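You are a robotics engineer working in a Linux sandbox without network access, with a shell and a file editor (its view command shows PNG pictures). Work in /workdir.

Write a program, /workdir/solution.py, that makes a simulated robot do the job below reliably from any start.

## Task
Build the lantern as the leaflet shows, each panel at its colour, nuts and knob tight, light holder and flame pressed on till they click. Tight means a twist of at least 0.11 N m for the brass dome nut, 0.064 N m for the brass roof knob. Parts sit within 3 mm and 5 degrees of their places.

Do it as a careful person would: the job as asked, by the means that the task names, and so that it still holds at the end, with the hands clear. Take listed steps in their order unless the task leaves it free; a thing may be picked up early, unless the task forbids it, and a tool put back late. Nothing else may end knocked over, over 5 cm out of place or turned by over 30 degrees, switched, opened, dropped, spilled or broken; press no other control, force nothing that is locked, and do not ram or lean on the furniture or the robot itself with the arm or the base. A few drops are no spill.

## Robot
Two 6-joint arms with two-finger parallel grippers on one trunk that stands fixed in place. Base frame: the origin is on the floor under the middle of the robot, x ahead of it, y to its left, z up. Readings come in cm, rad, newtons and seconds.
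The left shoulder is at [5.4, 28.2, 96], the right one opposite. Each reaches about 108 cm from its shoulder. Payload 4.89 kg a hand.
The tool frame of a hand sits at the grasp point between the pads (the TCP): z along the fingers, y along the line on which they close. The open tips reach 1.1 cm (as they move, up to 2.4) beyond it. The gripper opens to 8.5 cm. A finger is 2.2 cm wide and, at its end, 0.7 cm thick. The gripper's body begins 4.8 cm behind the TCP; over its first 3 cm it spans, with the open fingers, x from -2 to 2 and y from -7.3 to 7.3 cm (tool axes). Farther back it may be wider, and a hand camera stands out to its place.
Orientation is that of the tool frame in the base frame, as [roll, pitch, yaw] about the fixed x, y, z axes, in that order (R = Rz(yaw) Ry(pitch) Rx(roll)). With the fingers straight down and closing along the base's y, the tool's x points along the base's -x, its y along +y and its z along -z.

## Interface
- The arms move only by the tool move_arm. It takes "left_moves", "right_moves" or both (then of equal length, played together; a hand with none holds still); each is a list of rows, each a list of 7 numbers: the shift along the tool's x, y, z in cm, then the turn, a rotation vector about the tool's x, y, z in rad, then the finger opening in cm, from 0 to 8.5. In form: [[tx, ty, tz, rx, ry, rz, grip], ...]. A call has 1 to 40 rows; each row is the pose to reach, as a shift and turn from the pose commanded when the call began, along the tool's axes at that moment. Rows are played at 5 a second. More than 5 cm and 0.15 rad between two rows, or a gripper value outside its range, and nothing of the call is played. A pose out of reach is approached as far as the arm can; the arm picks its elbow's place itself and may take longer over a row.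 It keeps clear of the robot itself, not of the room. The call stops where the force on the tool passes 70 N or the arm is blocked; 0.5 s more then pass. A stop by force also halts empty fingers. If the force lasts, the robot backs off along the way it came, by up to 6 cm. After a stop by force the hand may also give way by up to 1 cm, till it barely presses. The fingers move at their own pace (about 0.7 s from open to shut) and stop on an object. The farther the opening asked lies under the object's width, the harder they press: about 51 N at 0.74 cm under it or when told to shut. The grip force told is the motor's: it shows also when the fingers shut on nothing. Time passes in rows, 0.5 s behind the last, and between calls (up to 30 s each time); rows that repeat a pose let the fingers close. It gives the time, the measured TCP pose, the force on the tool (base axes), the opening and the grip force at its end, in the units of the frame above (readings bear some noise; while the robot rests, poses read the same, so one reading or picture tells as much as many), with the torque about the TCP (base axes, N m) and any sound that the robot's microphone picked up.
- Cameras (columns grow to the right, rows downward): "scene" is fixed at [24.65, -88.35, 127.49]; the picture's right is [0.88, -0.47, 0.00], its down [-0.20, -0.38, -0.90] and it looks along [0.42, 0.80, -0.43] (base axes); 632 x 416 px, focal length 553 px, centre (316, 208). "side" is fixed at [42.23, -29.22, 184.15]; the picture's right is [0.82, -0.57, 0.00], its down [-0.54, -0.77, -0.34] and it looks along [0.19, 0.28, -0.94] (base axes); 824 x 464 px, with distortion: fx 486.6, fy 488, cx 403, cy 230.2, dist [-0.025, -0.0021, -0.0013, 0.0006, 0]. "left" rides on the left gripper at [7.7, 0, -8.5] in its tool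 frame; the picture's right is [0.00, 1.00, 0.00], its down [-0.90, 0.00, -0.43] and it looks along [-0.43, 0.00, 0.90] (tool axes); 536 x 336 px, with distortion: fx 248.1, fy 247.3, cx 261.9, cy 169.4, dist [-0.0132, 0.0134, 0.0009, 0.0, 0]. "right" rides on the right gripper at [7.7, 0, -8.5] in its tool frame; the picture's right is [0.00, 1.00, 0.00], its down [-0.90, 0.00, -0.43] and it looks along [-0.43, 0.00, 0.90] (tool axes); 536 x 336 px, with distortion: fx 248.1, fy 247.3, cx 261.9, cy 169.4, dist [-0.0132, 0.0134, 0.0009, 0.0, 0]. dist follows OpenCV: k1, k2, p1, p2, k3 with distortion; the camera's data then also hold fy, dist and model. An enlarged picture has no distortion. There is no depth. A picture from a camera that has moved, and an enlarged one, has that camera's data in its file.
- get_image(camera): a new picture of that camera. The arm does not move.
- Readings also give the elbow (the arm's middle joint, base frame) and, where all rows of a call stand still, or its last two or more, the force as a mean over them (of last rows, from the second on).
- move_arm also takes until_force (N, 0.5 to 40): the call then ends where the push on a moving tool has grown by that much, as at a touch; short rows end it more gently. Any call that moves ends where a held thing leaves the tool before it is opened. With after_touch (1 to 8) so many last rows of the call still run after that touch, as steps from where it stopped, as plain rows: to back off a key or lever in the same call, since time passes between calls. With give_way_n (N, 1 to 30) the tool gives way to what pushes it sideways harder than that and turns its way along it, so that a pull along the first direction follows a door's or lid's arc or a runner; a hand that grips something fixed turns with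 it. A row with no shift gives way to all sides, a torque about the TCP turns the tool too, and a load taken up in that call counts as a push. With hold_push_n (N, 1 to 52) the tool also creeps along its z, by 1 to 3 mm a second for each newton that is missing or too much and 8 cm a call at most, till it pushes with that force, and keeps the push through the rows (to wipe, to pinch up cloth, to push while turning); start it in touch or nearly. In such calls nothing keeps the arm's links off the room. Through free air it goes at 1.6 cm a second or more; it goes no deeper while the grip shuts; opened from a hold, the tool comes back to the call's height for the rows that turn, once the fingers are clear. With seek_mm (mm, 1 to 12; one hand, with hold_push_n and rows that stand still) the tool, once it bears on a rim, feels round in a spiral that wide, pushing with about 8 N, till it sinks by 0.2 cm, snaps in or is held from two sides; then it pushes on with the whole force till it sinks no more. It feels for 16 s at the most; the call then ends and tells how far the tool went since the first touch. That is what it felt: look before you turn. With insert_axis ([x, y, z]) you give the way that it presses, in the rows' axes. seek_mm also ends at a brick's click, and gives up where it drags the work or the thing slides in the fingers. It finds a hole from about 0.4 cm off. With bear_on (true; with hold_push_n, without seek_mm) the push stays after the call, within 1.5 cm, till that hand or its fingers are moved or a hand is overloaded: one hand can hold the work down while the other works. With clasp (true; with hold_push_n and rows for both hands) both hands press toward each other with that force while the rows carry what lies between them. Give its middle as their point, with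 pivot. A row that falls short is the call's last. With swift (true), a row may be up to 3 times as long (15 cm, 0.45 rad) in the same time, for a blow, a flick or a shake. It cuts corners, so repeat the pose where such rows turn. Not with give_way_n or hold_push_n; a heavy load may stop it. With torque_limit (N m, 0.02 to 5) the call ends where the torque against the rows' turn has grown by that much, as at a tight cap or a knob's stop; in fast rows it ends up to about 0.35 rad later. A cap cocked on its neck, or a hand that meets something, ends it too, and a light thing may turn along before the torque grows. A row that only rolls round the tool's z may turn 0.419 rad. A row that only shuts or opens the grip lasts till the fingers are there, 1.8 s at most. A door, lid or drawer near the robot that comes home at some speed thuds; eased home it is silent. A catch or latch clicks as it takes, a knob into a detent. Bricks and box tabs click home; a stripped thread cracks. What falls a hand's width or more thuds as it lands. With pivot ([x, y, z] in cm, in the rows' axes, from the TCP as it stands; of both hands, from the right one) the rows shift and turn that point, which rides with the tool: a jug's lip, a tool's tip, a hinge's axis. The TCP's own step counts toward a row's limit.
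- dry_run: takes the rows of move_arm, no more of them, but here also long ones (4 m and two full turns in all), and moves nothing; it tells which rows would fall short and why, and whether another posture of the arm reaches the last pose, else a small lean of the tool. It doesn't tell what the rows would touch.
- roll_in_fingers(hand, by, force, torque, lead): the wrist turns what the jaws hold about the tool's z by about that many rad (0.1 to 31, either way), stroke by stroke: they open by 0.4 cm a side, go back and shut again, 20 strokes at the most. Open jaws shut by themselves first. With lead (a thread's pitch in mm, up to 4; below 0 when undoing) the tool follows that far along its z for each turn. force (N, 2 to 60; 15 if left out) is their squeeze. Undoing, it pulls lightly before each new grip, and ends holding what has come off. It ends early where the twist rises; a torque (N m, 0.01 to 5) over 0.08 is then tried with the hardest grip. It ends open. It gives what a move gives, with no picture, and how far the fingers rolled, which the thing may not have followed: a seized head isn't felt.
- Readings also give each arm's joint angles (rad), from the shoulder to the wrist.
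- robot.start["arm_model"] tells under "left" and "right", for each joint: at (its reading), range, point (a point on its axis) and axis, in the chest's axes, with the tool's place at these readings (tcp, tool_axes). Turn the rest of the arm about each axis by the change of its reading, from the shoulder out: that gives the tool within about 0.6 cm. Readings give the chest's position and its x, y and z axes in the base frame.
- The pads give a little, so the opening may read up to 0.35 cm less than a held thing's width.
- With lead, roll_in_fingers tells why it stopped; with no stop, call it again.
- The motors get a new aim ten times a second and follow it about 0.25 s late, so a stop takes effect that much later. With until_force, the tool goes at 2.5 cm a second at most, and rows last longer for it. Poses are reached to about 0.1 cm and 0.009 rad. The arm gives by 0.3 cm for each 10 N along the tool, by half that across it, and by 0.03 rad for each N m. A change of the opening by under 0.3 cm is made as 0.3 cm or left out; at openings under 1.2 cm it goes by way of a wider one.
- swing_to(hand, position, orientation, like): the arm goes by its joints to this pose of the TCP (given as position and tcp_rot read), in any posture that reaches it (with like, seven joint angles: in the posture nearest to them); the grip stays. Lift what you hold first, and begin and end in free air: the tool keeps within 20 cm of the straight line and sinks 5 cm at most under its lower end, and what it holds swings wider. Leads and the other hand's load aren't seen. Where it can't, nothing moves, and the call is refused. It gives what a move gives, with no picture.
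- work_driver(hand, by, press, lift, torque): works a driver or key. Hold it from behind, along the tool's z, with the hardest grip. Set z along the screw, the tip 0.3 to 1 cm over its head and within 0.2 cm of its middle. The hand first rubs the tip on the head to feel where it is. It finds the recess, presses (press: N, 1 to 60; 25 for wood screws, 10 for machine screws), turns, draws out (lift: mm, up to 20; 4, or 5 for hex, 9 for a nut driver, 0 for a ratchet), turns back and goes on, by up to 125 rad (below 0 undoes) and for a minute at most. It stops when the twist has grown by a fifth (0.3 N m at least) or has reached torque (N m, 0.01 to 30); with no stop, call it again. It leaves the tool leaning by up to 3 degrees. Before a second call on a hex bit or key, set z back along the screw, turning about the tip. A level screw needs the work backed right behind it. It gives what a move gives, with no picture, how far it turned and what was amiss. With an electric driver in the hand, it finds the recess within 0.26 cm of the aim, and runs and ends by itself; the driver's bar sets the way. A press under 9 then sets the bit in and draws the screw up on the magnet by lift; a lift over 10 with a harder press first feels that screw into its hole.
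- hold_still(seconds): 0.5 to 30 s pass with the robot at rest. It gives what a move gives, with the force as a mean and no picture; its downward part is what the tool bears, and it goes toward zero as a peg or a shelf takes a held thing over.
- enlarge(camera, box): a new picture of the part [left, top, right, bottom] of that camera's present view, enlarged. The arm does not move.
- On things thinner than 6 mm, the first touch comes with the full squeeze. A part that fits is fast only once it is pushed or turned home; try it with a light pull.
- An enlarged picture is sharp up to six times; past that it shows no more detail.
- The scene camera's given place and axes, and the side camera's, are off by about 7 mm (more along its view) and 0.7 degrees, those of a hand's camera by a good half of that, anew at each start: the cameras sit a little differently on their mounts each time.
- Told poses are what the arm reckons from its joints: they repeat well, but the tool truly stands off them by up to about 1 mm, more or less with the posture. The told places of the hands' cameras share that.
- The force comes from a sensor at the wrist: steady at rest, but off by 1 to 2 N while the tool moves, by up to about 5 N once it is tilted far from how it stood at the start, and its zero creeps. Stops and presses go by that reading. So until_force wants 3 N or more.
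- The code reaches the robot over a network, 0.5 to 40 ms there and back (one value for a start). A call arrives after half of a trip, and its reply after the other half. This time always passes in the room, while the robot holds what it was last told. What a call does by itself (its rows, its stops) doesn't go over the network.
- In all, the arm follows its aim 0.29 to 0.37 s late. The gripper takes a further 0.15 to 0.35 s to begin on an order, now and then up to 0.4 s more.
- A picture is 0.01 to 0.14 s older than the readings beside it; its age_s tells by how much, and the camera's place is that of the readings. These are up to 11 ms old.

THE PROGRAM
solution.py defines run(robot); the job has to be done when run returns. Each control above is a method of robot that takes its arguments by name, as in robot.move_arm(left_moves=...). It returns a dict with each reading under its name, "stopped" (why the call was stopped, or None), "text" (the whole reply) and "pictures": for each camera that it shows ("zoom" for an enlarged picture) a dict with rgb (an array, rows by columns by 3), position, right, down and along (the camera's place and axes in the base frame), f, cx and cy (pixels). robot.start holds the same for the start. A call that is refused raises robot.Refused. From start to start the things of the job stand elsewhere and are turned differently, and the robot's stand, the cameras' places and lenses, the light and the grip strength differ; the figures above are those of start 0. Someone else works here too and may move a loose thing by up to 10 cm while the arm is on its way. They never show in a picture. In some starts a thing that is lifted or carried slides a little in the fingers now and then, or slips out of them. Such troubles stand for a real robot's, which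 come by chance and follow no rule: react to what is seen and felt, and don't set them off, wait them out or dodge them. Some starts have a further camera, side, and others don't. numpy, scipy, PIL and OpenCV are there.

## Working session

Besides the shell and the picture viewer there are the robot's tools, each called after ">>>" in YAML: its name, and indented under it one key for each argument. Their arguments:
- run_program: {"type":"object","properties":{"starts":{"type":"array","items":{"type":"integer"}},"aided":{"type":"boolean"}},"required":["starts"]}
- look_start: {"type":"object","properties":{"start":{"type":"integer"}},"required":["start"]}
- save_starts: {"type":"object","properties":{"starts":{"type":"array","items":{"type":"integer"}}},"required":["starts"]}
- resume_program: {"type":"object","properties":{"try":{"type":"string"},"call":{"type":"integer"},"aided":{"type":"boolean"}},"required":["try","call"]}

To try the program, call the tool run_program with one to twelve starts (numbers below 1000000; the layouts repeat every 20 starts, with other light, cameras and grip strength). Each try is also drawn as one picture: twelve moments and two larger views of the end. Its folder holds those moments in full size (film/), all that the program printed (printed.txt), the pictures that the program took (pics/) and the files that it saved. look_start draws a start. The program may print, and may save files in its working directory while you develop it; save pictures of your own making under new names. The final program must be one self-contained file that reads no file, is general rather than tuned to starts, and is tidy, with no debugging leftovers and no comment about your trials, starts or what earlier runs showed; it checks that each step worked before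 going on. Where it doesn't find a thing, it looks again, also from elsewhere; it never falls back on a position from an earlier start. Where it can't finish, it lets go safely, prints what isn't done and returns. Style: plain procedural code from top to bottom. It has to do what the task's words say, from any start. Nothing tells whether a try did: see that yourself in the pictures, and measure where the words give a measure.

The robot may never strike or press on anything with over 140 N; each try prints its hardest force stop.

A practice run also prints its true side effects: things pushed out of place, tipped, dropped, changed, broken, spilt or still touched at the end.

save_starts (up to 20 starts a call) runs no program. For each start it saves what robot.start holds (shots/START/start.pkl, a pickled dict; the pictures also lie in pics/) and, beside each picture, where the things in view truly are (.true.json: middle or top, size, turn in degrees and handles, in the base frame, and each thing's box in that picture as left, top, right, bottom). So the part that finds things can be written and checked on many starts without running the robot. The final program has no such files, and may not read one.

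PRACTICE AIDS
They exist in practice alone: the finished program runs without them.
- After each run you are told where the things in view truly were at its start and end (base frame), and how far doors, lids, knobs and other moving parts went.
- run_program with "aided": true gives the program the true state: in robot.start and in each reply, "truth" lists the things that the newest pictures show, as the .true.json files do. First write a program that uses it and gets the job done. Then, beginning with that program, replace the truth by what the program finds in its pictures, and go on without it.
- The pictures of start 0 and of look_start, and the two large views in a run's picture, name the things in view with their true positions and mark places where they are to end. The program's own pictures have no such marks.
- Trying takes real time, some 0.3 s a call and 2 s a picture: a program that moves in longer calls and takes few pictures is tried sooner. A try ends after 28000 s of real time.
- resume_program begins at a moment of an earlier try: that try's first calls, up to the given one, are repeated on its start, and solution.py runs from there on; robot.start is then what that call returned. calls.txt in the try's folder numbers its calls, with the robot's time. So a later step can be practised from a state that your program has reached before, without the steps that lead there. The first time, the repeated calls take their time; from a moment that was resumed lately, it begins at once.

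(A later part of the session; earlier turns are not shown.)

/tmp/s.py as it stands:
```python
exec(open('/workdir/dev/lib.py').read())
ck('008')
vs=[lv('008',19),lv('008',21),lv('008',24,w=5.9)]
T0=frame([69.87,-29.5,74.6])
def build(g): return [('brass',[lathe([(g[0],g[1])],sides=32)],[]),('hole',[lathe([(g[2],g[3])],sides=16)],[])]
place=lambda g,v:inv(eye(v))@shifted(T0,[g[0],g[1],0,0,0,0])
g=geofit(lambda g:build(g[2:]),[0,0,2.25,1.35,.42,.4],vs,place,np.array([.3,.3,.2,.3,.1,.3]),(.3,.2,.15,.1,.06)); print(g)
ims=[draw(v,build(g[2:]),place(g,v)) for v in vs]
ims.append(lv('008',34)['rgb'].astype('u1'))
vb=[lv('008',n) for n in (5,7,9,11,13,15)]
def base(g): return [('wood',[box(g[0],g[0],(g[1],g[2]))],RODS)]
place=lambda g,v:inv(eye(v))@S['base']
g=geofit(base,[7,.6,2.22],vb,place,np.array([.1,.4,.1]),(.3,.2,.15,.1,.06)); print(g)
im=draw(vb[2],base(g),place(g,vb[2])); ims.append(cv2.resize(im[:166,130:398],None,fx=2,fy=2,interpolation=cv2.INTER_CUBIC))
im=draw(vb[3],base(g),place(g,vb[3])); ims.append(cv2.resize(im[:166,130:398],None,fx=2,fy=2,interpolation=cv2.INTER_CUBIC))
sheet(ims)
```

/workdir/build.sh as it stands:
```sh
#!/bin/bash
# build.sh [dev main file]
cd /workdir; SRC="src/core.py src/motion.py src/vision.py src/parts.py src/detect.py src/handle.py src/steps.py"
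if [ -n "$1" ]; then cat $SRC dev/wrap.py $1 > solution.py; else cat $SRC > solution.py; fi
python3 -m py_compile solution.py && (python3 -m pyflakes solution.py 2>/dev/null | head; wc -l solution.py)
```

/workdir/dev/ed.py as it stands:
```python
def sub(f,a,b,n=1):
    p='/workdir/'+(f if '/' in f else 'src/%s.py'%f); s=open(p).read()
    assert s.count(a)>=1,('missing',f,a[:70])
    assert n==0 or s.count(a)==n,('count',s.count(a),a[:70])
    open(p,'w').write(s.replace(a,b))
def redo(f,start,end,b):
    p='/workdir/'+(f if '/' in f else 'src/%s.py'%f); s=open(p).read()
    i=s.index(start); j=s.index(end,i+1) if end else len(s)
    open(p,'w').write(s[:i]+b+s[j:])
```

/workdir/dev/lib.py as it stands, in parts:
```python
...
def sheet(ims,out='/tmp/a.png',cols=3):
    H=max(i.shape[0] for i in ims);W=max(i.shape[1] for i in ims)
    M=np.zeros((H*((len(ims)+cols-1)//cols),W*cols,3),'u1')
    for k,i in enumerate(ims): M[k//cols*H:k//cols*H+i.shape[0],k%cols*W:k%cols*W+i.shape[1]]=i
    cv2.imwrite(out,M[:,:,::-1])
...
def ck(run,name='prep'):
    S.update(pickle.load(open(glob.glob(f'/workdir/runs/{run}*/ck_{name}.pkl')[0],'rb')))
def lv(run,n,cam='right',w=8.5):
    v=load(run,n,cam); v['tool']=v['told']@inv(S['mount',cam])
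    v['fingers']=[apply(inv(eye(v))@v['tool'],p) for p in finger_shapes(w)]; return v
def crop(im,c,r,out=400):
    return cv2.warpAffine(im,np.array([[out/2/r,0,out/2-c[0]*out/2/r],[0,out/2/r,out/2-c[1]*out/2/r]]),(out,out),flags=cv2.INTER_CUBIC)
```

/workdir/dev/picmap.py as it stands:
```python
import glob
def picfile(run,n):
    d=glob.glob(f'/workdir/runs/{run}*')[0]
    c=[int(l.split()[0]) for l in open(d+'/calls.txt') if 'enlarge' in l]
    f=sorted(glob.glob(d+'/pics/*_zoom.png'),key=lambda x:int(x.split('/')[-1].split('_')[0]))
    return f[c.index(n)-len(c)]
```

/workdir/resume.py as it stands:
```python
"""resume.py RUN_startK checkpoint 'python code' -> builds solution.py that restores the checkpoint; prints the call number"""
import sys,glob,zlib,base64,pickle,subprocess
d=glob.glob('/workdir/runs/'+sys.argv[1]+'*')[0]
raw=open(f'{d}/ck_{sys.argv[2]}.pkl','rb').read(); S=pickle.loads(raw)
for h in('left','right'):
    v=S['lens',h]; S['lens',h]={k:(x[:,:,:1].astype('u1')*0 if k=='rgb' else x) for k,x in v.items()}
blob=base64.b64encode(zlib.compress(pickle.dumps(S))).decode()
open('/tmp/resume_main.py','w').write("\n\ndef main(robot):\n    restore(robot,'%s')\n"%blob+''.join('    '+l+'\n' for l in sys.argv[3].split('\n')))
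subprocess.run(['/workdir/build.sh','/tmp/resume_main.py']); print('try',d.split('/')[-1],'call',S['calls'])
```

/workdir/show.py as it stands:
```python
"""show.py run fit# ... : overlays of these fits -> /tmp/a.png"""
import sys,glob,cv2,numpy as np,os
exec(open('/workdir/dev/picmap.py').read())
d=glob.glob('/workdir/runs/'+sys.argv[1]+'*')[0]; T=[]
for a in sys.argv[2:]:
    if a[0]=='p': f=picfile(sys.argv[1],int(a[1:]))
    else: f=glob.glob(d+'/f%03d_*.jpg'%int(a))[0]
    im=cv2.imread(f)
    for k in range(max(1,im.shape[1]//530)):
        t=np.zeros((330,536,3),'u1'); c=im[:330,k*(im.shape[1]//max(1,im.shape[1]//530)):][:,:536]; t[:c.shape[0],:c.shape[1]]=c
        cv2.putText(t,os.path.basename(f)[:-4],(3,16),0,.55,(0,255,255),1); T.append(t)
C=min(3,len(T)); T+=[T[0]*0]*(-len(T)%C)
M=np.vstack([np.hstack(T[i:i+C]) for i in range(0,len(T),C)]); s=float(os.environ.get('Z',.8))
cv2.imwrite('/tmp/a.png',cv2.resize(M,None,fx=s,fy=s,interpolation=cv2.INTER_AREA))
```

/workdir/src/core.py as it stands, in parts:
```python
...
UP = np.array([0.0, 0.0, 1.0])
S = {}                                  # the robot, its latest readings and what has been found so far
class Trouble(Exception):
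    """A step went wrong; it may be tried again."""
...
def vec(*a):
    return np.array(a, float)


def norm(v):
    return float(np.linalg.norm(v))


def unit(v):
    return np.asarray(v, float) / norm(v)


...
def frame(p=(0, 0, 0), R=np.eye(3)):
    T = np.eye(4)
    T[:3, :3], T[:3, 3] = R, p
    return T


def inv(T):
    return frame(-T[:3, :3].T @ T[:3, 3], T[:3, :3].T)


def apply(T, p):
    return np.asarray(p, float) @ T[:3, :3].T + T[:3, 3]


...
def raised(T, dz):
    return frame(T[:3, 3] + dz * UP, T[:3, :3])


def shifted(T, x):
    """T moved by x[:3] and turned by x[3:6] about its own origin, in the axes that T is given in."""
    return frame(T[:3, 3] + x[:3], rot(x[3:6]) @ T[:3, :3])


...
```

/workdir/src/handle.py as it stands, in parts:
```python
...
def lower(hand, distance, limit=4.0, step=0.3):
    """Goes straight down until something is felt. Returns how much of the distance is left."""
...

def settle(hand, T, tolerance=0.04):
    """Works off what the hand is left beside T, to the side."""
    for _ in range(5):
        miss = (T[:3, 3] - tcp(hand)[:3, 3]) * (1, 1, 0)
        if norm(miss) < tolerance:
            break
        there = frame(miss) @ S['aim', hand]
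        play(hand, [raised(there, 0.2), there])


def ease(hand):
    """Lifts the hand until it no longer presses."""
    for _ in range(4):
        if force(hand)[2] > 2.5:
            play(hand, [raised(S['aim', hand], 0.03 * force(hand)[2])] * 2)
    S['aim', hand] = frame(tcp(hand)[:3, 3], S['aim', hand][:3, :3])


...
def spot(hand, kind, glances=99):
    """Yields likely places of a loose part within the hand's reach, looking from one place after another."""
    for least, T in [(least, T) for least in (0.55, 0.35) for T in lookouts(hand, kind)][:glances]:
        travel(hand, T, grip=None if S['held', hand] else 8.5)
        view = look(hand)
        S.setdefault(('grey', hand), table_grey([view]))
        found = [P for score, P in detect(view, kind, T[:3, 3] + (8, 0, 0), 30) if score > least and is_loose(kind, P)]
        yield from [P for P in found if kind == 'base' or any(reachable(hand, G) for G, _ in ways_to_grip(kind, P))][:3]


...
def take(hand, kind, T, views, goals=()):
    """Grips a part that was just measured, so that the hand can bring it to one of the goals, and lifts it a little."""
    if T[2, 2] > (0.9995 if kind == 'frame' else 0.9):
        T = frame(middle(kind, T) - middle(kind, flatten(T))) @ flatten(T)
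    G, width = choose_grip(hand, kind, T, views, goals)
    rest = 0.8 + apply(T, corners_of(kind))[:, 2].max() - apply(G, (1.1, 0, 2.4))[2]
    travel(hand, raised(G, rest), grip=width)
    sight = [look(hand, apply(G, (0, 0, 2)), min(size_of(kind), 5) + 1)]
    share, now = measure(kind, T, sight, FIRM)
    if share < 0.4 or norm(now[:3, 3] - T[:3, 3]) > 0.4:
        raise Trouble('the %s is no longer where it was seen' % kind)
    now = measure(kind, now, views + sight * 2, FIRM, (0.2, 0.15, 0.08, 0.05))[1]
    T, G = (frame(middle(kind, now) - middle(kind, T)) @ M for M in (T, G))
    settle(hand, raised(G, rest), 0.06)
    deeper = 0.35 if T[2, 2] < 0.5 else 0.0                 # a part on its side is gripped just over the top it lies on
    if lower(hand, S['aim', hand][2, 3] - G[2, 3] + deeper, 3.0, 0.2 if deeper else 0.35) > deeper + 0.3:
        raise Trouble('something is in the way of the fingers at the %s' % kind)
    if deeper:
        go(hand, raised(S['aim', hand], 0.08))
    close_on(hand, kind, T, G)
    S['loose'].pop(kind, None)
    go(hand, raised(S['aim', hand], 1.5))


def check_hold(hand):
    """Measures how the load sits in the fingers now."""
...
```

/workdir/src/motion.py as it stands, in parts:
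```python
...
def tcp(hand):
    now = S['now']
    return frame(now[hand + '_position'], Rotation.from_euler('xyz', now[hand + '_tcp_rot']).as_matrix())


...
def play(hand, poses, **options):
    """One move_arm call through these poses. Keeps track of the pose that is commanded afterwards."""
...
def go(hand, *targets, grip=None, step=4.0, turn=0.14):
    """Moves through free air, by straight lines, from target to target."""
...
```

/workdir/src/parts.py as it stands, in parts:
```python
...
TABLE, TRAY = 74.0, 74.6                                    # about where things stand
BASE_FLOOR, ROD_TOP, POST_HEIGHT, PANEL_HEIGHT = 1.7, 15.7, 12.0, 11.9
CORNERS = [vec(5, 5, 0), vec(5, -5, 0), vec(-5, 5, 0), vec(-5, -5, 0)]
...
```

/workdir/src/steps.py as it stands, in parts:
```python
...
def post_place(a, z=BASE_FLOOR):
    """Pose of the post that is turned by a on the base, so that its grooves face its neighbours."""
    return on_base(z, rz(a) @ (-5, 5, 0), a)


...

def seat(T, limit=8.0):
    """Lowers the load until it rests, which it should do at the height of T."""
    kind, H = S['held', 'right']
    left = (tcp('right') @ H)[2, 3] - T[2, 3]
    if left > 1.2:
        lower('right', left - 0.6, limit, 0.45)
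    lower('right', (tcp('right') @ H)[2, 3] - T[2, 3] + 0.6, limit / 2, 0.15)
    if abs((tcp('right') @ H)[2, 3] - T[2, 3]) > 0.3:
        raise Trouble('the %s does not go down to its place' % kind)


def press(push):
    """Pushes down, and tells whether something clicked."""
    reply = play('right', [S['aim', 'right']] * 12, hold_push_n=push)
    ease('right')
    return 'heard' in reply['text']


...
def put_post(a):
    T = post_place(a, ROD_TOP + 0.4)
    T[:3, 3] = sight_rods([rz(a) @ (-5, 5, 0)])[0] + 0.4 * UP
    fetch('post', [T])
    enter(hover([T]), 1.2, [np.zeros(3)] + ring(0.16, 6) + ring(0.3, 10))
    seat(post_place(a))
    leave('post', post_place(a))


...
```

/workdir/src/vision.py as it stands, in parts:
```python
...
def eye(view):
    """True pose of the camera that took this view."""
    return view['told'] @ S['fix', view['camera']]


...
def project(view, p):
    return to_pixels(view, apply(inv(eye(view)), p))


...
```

View /tmp/a.png

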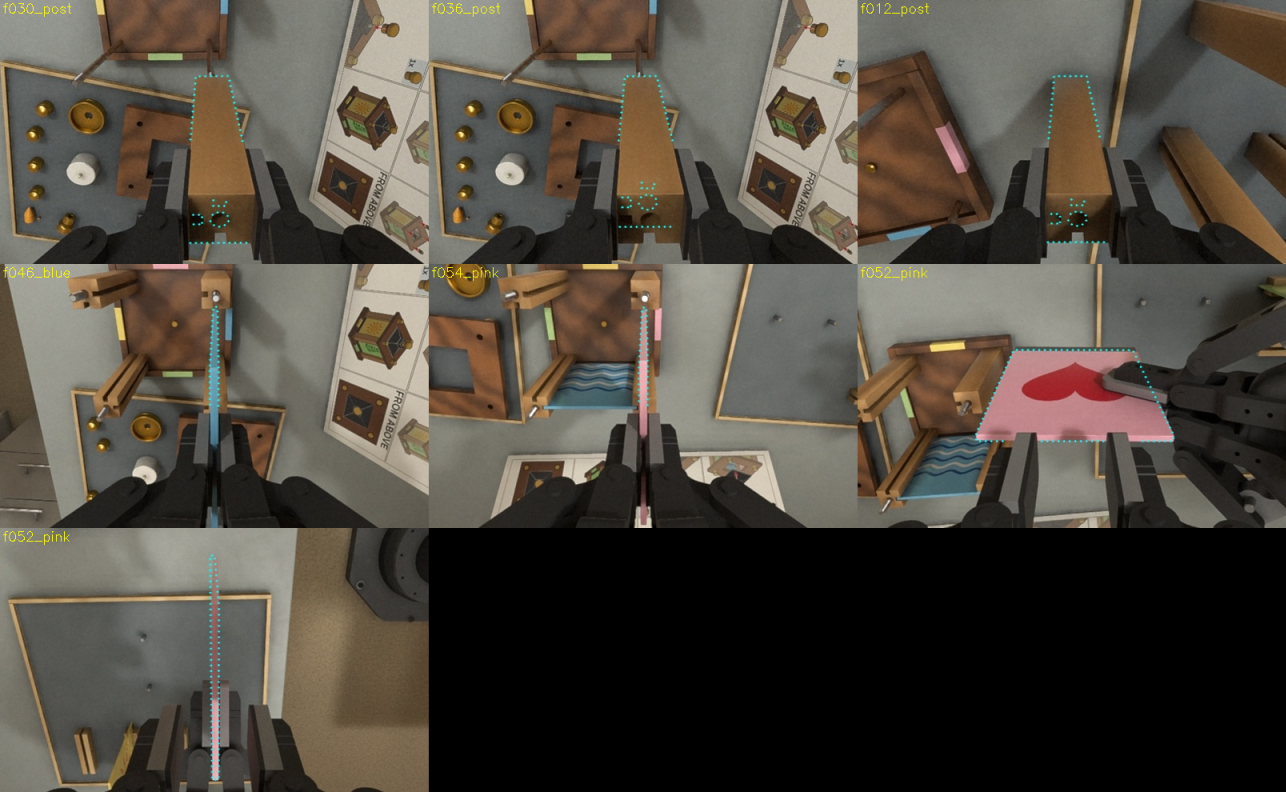

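```bash
cd /workdir
cat > /tmp/e.py <<'E'
exec(open('/workdir/dev/ed.py').read())
sub('parts',"PANEL_HEIGHT = 1.7, 15.7","PANEL_HEIGHT = 1.8, 15.7")
redo('handle','def settle(','def ease','''def settle(hand, T, tolerance=0.04):
    """Works off what the hand, or the foot of its load, is left beside where the pose T would have it."""
    point = S['held', hand][1][:3, 3] if S['held', hand] else np.zeros(3)
    for _ in range(5):
        miss = (apply(T, point) - apply(tcp(hand), point)) * (1, 1, 0)
        if norm(miss) < tolerance:
            break
        there = frame(miss) @ S['aim', hand]
        play(hand, [raised(there, 0.2), there])


''')
sub('handle',"for least in (0.55, 0.35)","for least in (0.45, 0.32)")
sub('handle',"go(hand, raised(S['aim', hand], 1.5))","go(hand, raised(S['aim', hand], 3))")
redo('steps','def seat(','def press','''def seat(T, inward=0.0):
    """Lowers the load until it rests, which should be at the height of T. If it stops short, it is wiggled."""
    kind, H = S['held', 'right']

    def left():
        return (tcp('right') @ H)[2, 3] - T[2, 3]

    if left() > 2.0:
        lower('right', left() - 1.5, 8.0, 0.45)
    towards = inward * unit((S['base'][:3, 3] - tcp('right')[:3, 3]) * (1, 1, 0) + 1e-9)
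    for twist in (0.0, 0.04, -0.08, 0.04):
        play('right', [shifted(S['aim', 'right'], np.r_[towards + 0.1 * UP, 0, 0, twist * (kind == 'post')])] * 2)
        lower('right', left() + 0.6, 5.0, 0.15)
        if left() < 0.25:
            break
    if not -0.6 < left() < 1.3:
        raise Trouble('the %s does not go down to its place' % kind)


''')
sub('steps',"seat(post_place(a))","seat(post_place(a), 0.05)")
E
python3 /tmp/e.py && python3 resume.py 011_start5 blue "S['tries']=0
for c in ('pink','green','yellow'):
    persist(put_panel,c); checkpoint(c)
persist(put_frame); checkpoint('frame')
persist(put_nut,CORNERS[0]); checkpoint('nut0')"
```

```text
1340 solution.py
try 011_start5 call 225
```

>>> resume_program:
  try: "011_start5"
  call: 225
  aided: true

```text
start 5: the program ran to its end; ended at 1019 s after 273 calls; force stops 0; side effects: none; picture: runs/012_start5/film.png
truly, at the start (base frame, cm): lantern base middle [75.3, -20.9, 81.9], turned -86.0 degrees; grooved corner post middle [63.4, 7.5, 80.6], turned -89.0 degrees; yellow sun panel middle [75.4, 17.8, 80.5], turned -89.0 degrees; grooved corner post middle [63.5, 0.5, 80.6], turned 1.0 degrees; green leaf panel middle [61.8, 17.5, 80.5], turned -89.0 degrees; grooved corner post middle [72.4, 7.7, 80.6], turned 91.0 degrees; blue wave panel middle [82.2, 17.9, 80.5], turned -89.0 degrees; grooved corner post middle [72.5, 0.7, 80.6], turned -89.0 degrees; pink heart panel middle [68.6, 17.6, 80.5], turned -89.0 degrees; battery tea light middle [71.3, -44.9, 76.1], turned -91.0 degrees; lantern top frame middle [83.1, -41.1, 76.1], turned -91.0 degrees; lantern roof middle [87.5, -53.8, 77.0], turned 87.0 degrees; brass dome nut middle [63.6, -37.0, 75.5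], turned -173.0 degrees; brass dome nut middle [64.6, -40.8, 75.5], turned -91.0 degrees; brass dome nut middle [66.5, -49.9, 75.5], turned 58.0 degrees; brass dome nut middle [61.8, -52.0, 75.5], turned 13.0 degrees
truly, at the end (base frame, cm): lantern base middle [75.3, -20.7, 81.9], turned -85.0 degrees; grooved corner post middle [79.9, -15.2, 81.8], turned -175.0 degrees; yellow sun panel middle [70.4, -21.1, 81.7], turned -85.0 degrees; grooved corner post middle [69.9, -16.1, 81.8], turned -84.0 degrees; green leaf panel middle [75.8, -25.7, 81.7], turned 5.0 degrees; grooved corner post middle [70.8, -26.1, 81.8], turned 1.0 degrees; blue wave panel middle [80.4, -20.3, 81.7], turned 95.0 degrees; grooved corner post middle [80.8, -25.2, 81.8], turned 95.0 degrees; pink heart panel middle [75.0, -15.7, 81.7], turned -175.0 degrees; battery tea light middle [71.3, -44.9, 76.1], turned -91.0 degrees; lantern top frame middle [75.3, -20.7, 88.3], turned -85.0 degrees; lantern roof middle [87.6, -53.7, 77.0], turned 87.0 degrees; brass dome nut middle [63.6, -37.0, 75.5], turned -173.0 degrees; brass dome nut middle [64.6, -40.8, 75.5], turned -91.0 degrees; brass dome nut middle [66.5, -49.9, 75.5], turned 59.0 degrees; brass dome nut middle [79.8, -15.3, 89.7], turned -82.0 degrees
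calls 498 cpu 9 real 1284
```

```bash
cd /workdir && grep -v ' fit #' runs/012_start5/log.txt | cut -c1-330 | grep -v 'check_hold right$' | grep -v 'meas.*n[14] sh' | awk 'NR>12' | grep -v ' sight$\| hover$\|locate\|detect' | cut -c1-300 | tail -120
```

```text
 258  464.0   -> check_hold [-0.09 -0.   11.54] yaw 90.4 tilt 179.8
 261  468.4   -> check_hold [-0.07 -0.   11.54] yaw 90.5 tilt 179.9
 263  470.7    move r {'until_force': 4.0} [ 74.78 -15.87  99.72] F [-0.5  0.7  1.2] w 0.28 | 
 263  470.7   -> hover [ 74.81 -15.82  99.77] yaw -174.8 tilt 179.9
 263  470.7 enter
 269  479.4    move r {'until_force': 3.0} [ 74.86 -15.81  98.52] F [0.4 0.4 0.8] w 0.28 | 
 269  479.4 seat
 270  484.6    move r {'until_force': 8.0} [ 74.86 -15.82  88.88] F [0.1 1.  0.6] w 0.28 | 
 272  488.3    move r {'until_force': 5.0} [ 74.88 -15.82  88.07] F [0.4 0.5 0.5] w 0.28 | stopped in row 10 TOUCH
 274  490.9    move r {'until_force': 5.0} [ 74.88 -15.82  88.06] F [0.1 0.5 0.9] w 0.28 | stopped in row 5 TOUCH
 276  493.5    move r {'until_force': 5.0} [ 74.88 -15.8   88.05] F [0.1 0.  1.2] w 0.28 | stopped in row 5 TOUCH
 278  496.1    move r {'until_force': 5.0} [ 74.85 -15.82  88.07] F [0.3 0.4 1. ] w 0.28 | stopped in row 4 TOUCH
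 280  499.2 CHECKPOINT pink
 280  499.2 put_panel green
 287  508.7   meas #9 post n2 sh 0.57 [ 80.74 -25.36  75.84] yaw -175.6 tilt 0.1 TRUE [80.7, -25.4] z75.8 y94.0 t0
 287  508.7   meas #10 post n2 sh 0.70 [ 70.71 -26.17  75.83] yaw 94.5 tilt 0.2 TRUE [70.7, -26.2] z75.8 y5.0 t0
 287  508.7 hand_over green
 294  524.0   meas #11 green n2 sh 0.87 [61.5  17.6  74.72] yaw 0.8 tilt 1.5 TRUE [61.9, 17.5] z74.6 y-89.0 t0
 294  524.0 take left green
 299  536.4    move l {'until_force': 3.0} [61.53 21.77 82.12] F [ 0.9 -2.1  2.6] w 1.93 | 
 307  549.0   meas #14 green n2 sh 0.91 [63.74 -7.13 91.2 ] yaw 179.7 tilt 0.7 TRUE [63.7, -7.1] z91.1 y-90.0 t0
 309  553.3    move r {'until_force': 4.0} [ 63.53  -7.07 102.81] F [0.3 0.6 0.2] w 2.41 | 
 313  559.4   -> check_hold [-0.02  0.   11.61] yaw -89.6 tilt 180.0
 316  563.9   -> check_hold [-0.02  0.   11.61] yaw -89.5 tilt 179.9
 318  566.3    move r {'until_force': 4.0} [ 75.63 -25.8   99.83] F [0.  0.7 1. ] w 0.28 | 
 318  566.3   -> hover [ 75.72 -25.78  99.84] yaw -174.8 tilt 179.9
 318  566.3 enter
 322  572.7    move r {'until_force': 3.0} [ 75.75 -25.78  98.65] F [0.  0.4 1.2] w 0.28 | 
 322  572.7 seat
 323  577.8    move r {'until_force': 8.0} [ 75.77 -25.79  88.91] F [-0.3  0.5  0.7] w 0.28 | 
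 325  582.4    move r {'until_force': 5.0} [ 75.78 -25.76  87.51] F [0.5 1.  1.2] w 0.28 | stopped in row 14 TOUCH
 327  585.5 CHECKPOINT green
 327  585.5 put_panel yellow
 334  595.0   meas #17 post n2 sh 0.67 [ 70.75 -26.14  75.87] yaw 94.7 tilt 0.0 TRUE [70.7, -26.2] z75.8 y5.0 t0
 334  595.0   meas #18 post n2 sh 0.73 [ 69.91 -16.19  75.85] yaw 5.0 tilt 0.1 TRUE [69.9, -16.2] z75.8 y-85.0 t0
 334  595.0 hand_over yellow
 341  610.9   meas #19 yellow n2 sh 0.75 [74.83 17.7  74.72] yaw 0.4 tilt 2.1 TRUE [75.3, 17.8] z74.6 y-89.0 t0
 341  610.9 take left yellow
 346  623.3    move l {'until_force': 3.0} [75.21 21.78 82.11] F [ 0.9 -1.9  3. ] w 1.88 | 
 354  636.2   meas #22 yellow n2 sh 0.74 [64.05 -6.99 91.13] yaw 180.0 tilt 2.0 TRUE [63.7, -6.9] z91.0 y-90.0 t0
 356  640.6    move r {'until_force': 4.0} [ 63.63  -6.81 102.72] F [0.  0.7 1. ] w 2.35 | 
 360  646.7   -> check_hold [ 0.01  0.   11.59] yaw 90.4 tilt 179.9
 363  649.6   -> check_hold [ 0.02 -0.01 11.59] yaw 90.4 tilt 179.9
 365  652.0    move r {'until_force': 4.0} [ 70.29 -21.16  99.83] F [0.  1.6 1.2] w 0.28 | 
 365  652.0   -> hover [ 70.34 -21.15  99.84] yaw -84.8 tilt 179.9
 365  652.0 enter
 368  656.2    move r {'until_force': 3.0} [ 70.35 -21.13  99.41] F [0.6 0.7 1.7] w 0.28 | stopped in row 7 TOUCH
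 372  661.7    move r {'until_force': 3.0} [ 70.33 -21.11  99.42] F [0.3 1.2 2.1] w 0.28 | stopped in row 7 TOUCH
 376  668.1    move r {'until_force': 3.0} [ 70.42 -21.19  98.58] F [0.4 0.6 1.4] w 0.28 | 
 376  668.1 seat
 377  673.2    move r {'until_force': 8.0} [ 70.41 -21.2   88.96] F [0.3 0.2 1.3] w 0.28 | 
 379  677.7    move r {'until_force': 5.0} [ 70.43 -21.18  87.52] F [0.6 1.1 1.8] w 0.28 | stopped in row 14 TOUCH
 381  680.8 CHECKPOINT yellow
 381  680.8 put_frame
 392  689.4   meas #25 rod n2 sh 0.72 [ 79.86 -15.4   89.74] yaw 4.4 tilt 0.0 
 392  689.4   meas #26 rod n2 sh 0.58 [ 80.71 -25.35  89.76] yaw 4.4 tilt 0.0 
 392  689.4   meas #27 rod n2 sh 0.77 [ 69.93 -16.24  89.77] yaw 4.4 tilt 0.0 
 392  689.4   meas #28 rod n2 sh 0.79 [ 70.75 -26.23  89.75] yaw 4.4 tilt 0.0 
 398  700.7   meas #29 frame n2 sh 0.90 [ 83.13 -41.1   75.8 ] yaw -1.2 tilt 0.4 TRUE [83.1, -41.1] z75.6 y-91.0 t0
 398  700.7 take right frame
 403  707.4    move r {'until_force': 3.0} [ 83.06 -46.22  77.74] F [0.  0.5 0.6] w 5.21 | 
 406  710.3   -> check_hold [-0.01  5.09  2.09] yaw -179.9 tilt 179.8
 410  715.4   -> check_hold [-0.03  5.09  2.09] yaw -179.8 tilt 179.8
 412  717.9    move r {'until_force': 4.0} [ 75.65 -25.94  92.23] F [-0.4  0.7  0. ] w 3.81 | 
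 412  717.9   -> hover [ 75.74 -25.89  92.23] yaw -174.9 tilt 179.8
 412  717.9 enter
 414  722.0    move r {'until_force': 3.0} [ 75.73 -25.88  91.03] F [ 0.   1.1 -0.1] w 3.81 | 
 414  722.0 seat
 416  726.2    move r {'until_force': 5.0} [ 75.79 -25.89  89.92] F [0.4 0.3 1.1] w 3.81 | stopped in row 12 TOUCH
 418  729.1 CHECKPOINT frame
 418  729.1 put_nut
 423  738.6   meas #40 rod n2 sh 0.79 [ 79.87 -15.36  89.75] yaw 4.4 tilt 0.0 
 429  749.2   meas #41 nut n2 sh 0.42 [ 61.85 -51.99  74.78] yaw 1.9 tilt 3.6 TRUE [61.8, -52.0] z74.6 y13.0 t0
 429  749.2   meas #42 nut n2 sh 0.27 [ 61.95 -51.17  75.4 ] yaw 86.6 tilt 91.0 TRUE [61.8, -52.0] z74.6 y13.0 t0
 433  756.1   meas #43 nut n2 sh 0.46 [ 63.6  -36.97  74.66] yaw 0.7 tilt 1.3 TRUE [63.6, -37.0] z74.6 y-173.0 t0
 433  756.1   meas #44 nut n2 sh 0.26 [ 63.72 -36.09  75.61] yaw 131.8 tilt 90.0 TRUE [63.6, -37.0] z74.6 y-173.0 t0
 437  763.0   meas #45 nut n2 sh 0.46 [ 64.64 -40.76  74.78] yaw 2.1 tilt 2.2 TRUE [64.6, -40.8] z74.6 y-91.0 t0
 437  763.0   meas #46 nut n2 sh 0.28 [ 64.83 -39.9   75.47] yaw 90.8 tilt 90.1 TRUE [64.6, -40.8] z74.6 y-91.0 t0
 443  772.2   meas #47 nut n2 sh 0.49 [ 61.84 -52.03  74.75] yaw 2.9 tilt 2.4 TRUE [61.8, -52.0] z74.6 y13.0 t0
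 443  772.2   meas #48 nut n2 sh 0.30 [ 61.51 -52.85  75.49] yaw 66.0 tilt 89.8 TRUE [61.8, -52.0] z74.6 y13.0 t0
 447  779.1   meas #49 nut n2 sh 0.47 [ 63.59 -36.97  74.7 ] yaw -0.3 tilt 0.6 TRUE [63.6, -37.0] z74.6 y-173.0 t0
 447  779.1   meas #50 nut n2 sh 0.32 [ 63.19 -36.26  75.26] yaw -129.1 tilt 90.0 TRUE [63.6, -37.0] z74.6 y-173.0 t0
 451  786.0   meas #51 nut n2 sh 0.25 [ 71.37 -56.47  75.28] yaw -1.6 tilt 0.9 TRUE [66.5, -49.9] z74.6 y58.0 t0
 451  786.0   meas #52 nut n2 sh 0.34 [ 70.84 -56.67  76.02] yaw 169.2 tilt 90.2 TRUE [66.5, -49.9] z74.6 y58.0 t0
 457  794.6   meas #53 nut n2 sh 0.44 [ 66.48 -49.89  74.7 ] yaw 1.1 tilt 1.1 TRUE [66.5, -49.9] z74.6 y58.0 t0
 457  794.6   meas #54 nut n2 sh 0.34 [ 66.05 -49.26  75.1 ] yaw 135.6 tilt 90.4 TRUE [66.5, -49.9] z74.6 y58.0 t0
 461  801.5   meas #55 nut n2 sh 0.22 [ 71.43 -56.45  75.21] yaw -0.3 tilt 0.7 TRUE [66.5, -49.9] z74.6 y58.0 t0
 461  801.5   meas #56 nut n2 sh 0.32 [ 70.83 -56.71  76.  ] yaw 167.9 tilt 90.1 TRUE [66.5, -49.9] z74.6 y58.0 t0
 465  808.4   meas #57 nut n2 sh 0.48 [ 64.63 -40.78  74.76] yaw 1.4 tilt 1.4 TRUE [64.6, -40.8] z74.6 y-91.0 t0
 465  808.4   meas #58 nut n2 sh 0.32 [ 64.71 -39.89  75.65] yaw 79.1 tilt 90.0 TRUE [64.6, -40.8] z74.6 y-91.0 t0
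 471  817.5   meas #59 nut n2 sh 0.27 [ 71.38 -56.48  75.32] yaw -1.4 tilt 0.2 TRUE [66.5, -49.9] z74.6 y58.0 t0
 471  817.5   meas #60 nut n2 sh 0.35 [ 70.86 -56.7   76.07] yaw -110.7 tilt 90.0 TRUE [66.5, -49.9] z74.6 y58.0 t0
 475  824.4   meas #61 nut n2 sh 0.54 [ 61.83 -52.02  74.8 ] yaw -0.4 tilt 2.8 TRUE [61.8, -52.0] z74.6 y13.0 t0
 475  824.4   meas #62 nut n2 sh 0.27 [ 62.03 -51.19  75.18] yaw 85.2 tilt 91.1 TRUE [61.8, -52.0] z74.6 y13.0 t0
 475  824.4 take right nut
 481  834.1    move r {'until_force': 3.0} [ 61.86 -52.07  77.41] F [0.2 0.9 0.5] w 3.11 | 
 484  837.2   -> check_hold [-0.08  0.02  2.82] yaw -90.0 tilt 179.8
 487  842.4   -> check_hold [-0.19  0.02  2.61] yaw -90.0 tilt 178.7
 489  844.8    move r {'until_force': 4.0} [ 79.72 -15.43  92.8 ] F [0.1 0.7 0.5] w 1.71 | 
 489  844.8   -> hover [ 79.74 -15.38  92.75] yaw 180.0 tilt 178.7
 493  850.6    move r {'until_force': 3.0} [ 79.73 -15.34  92.06] F [0.2 1.6 0.8] w 1.71 | stopped in row 9 TOUCH
 493  850.6 screw
 494  916.5    roll r {'hand': 'right', 'by': 31, 'force': 15, 'torque': 0.16, 'lead': 0.8} [ 79.83 -15.3   91.76] F [0.3 0.9 0.7] w 2.6 | fingers rolled: 18.151 strokes: 7
 495  980.5    roll r {'hand': 'right', 'by': 31, 'force': 15, 'torque': 0.16, 'lead': 0.8} [ 79.81 -15.26  91.4 ] F [0.3 0.4 0.3] w 2.6 | fingers rolled: 15.708 strokes: 6
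 496 1016.4    roll r {'hand': 'right', 'by': 31, 'force': 15, 'torque': 0.16, 'lead': 0.8} [ 79.83 -15.29  91.39] F [0.2 1.4 1.1] w 2.69 | fingers rolled: 3.91 strokes: 4 stopped: the twist at the wrist rose to the torque asked for
 498 1019.3 CHECKPOINT nut0
```

```bash
cd /workdir
python3 show.py 012_start5 43 51 65 66; grep 'fit #6[3-9]\|fit #7' runs/012_start5/log.txt | cut -c1-100; grep CHECKPOINT runs/012_start5/log.txt
```

```text
 258  464.0   fit #7 pink n1 sh 0.98 [0.0, 0.01, -0.0, 0.0, 0.0, 0.01]
 484  837.2   fit #65 nut n1 sh 0.75 [-0.04, 0.02, -0.01, -0.0, -0.01, -0.0]
 487  842.4   fit #66 nut n1 sh 0.42 [-0.17, -0.0, -0.05, 0.0, -0.02, 0.0]
 487  842.4   fit #67 nut n1 sh 0.80 [-0.08, -0.0, -0.22, 0.0, -0.02, 0.0]
 487  842.4   fit #68 nut n1 sh 0.80 [-0.08, -0.0, -0.22, 0.0, -0.02, 0.0]
 487  842.4   fit #69 nut n1 sh 0.80 [-0.08, -0.0, -0.22, 0.0, -0.02, 0.0]
 487  842.4   fit #70 nut n1 sh 0.80 [-0.08, -0.0, -0.22, 0.0, -0.02, 0.0]
 487  842.4   fit #71 nut n1 sh 0.51 [-0.12, 0.0, 0.02, -0.0, -0.11, -0.0]
 487  842.4   fit #72 nut n1 sh 0.80 [-0.08, -0.0, -0.22, 0.0, -0.02, 0.0]
 280  499.2 CHECKPOINT pink
 327  585.5 CHECKPOINT green
 381  680.8 CHECKPOINT yellow
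 418  729.1 CHECKPOINT frame
 498 1019.3 CHECKPOINT nut0
```

View /tmp/a.png

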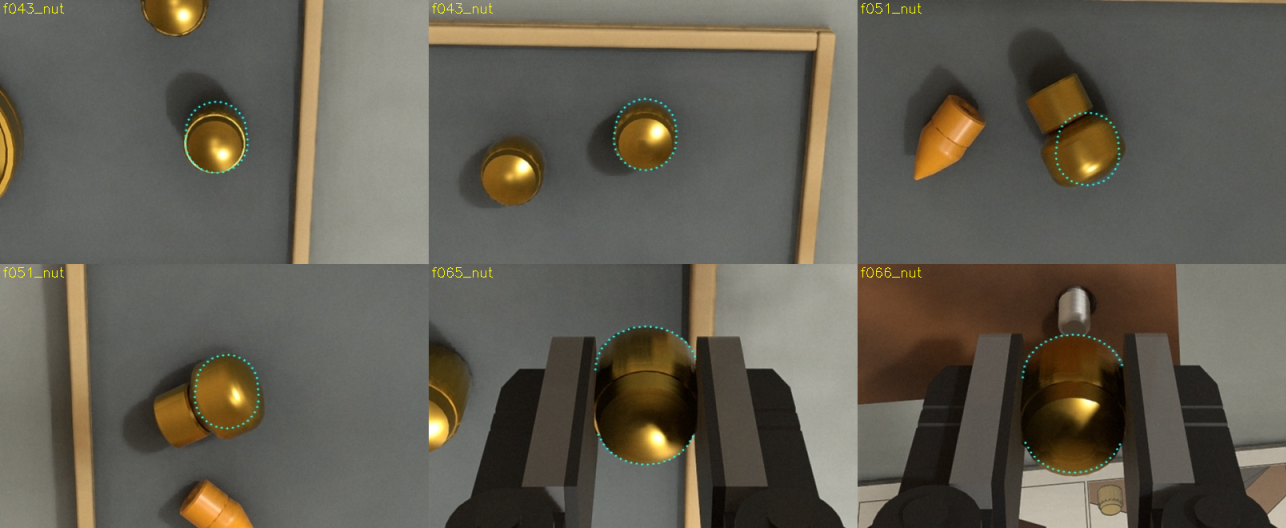

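```bash
cd /workdir && cat > /tmp/v.py <<'E'
exec(open('/workdir/dev/lib.py').read())
ck('012_start5','frame')
ims=[]
def big(v,p,r):
    c=project(v,p); q=apply(inv(eye(v)),p); return crop(v['rgb'].astype('u1'),c,r*v['f']/q[2],420)
for n,p in ((431,(63.6,-37,75.5)),(433,(63.6,-37,75.5)),(478,(61.8,-52,75.5)),(449,(71.2,-56.2,75.6)),(451,(71.2,-56.2,75.6))):
    try: v=lv('012_start5',n); ims.append(big(v,vec(*p),1.9))
    except Exception as e: print(n,e)
v=lv('012_start5',484); ims.append(big(v,apply(v['tool'],(0,0,2)),1.5))
sheet(ims)
E
python3 /tmp/v.py; grep enlarge runs/012_start5/calls.txt | tail -22 | cut -d' ' -f1 | xargs
```

```text
439 441 443 445 447 449 451 453 455 457 459 461 463 465 467 469 471 473 475 478 484 487
```

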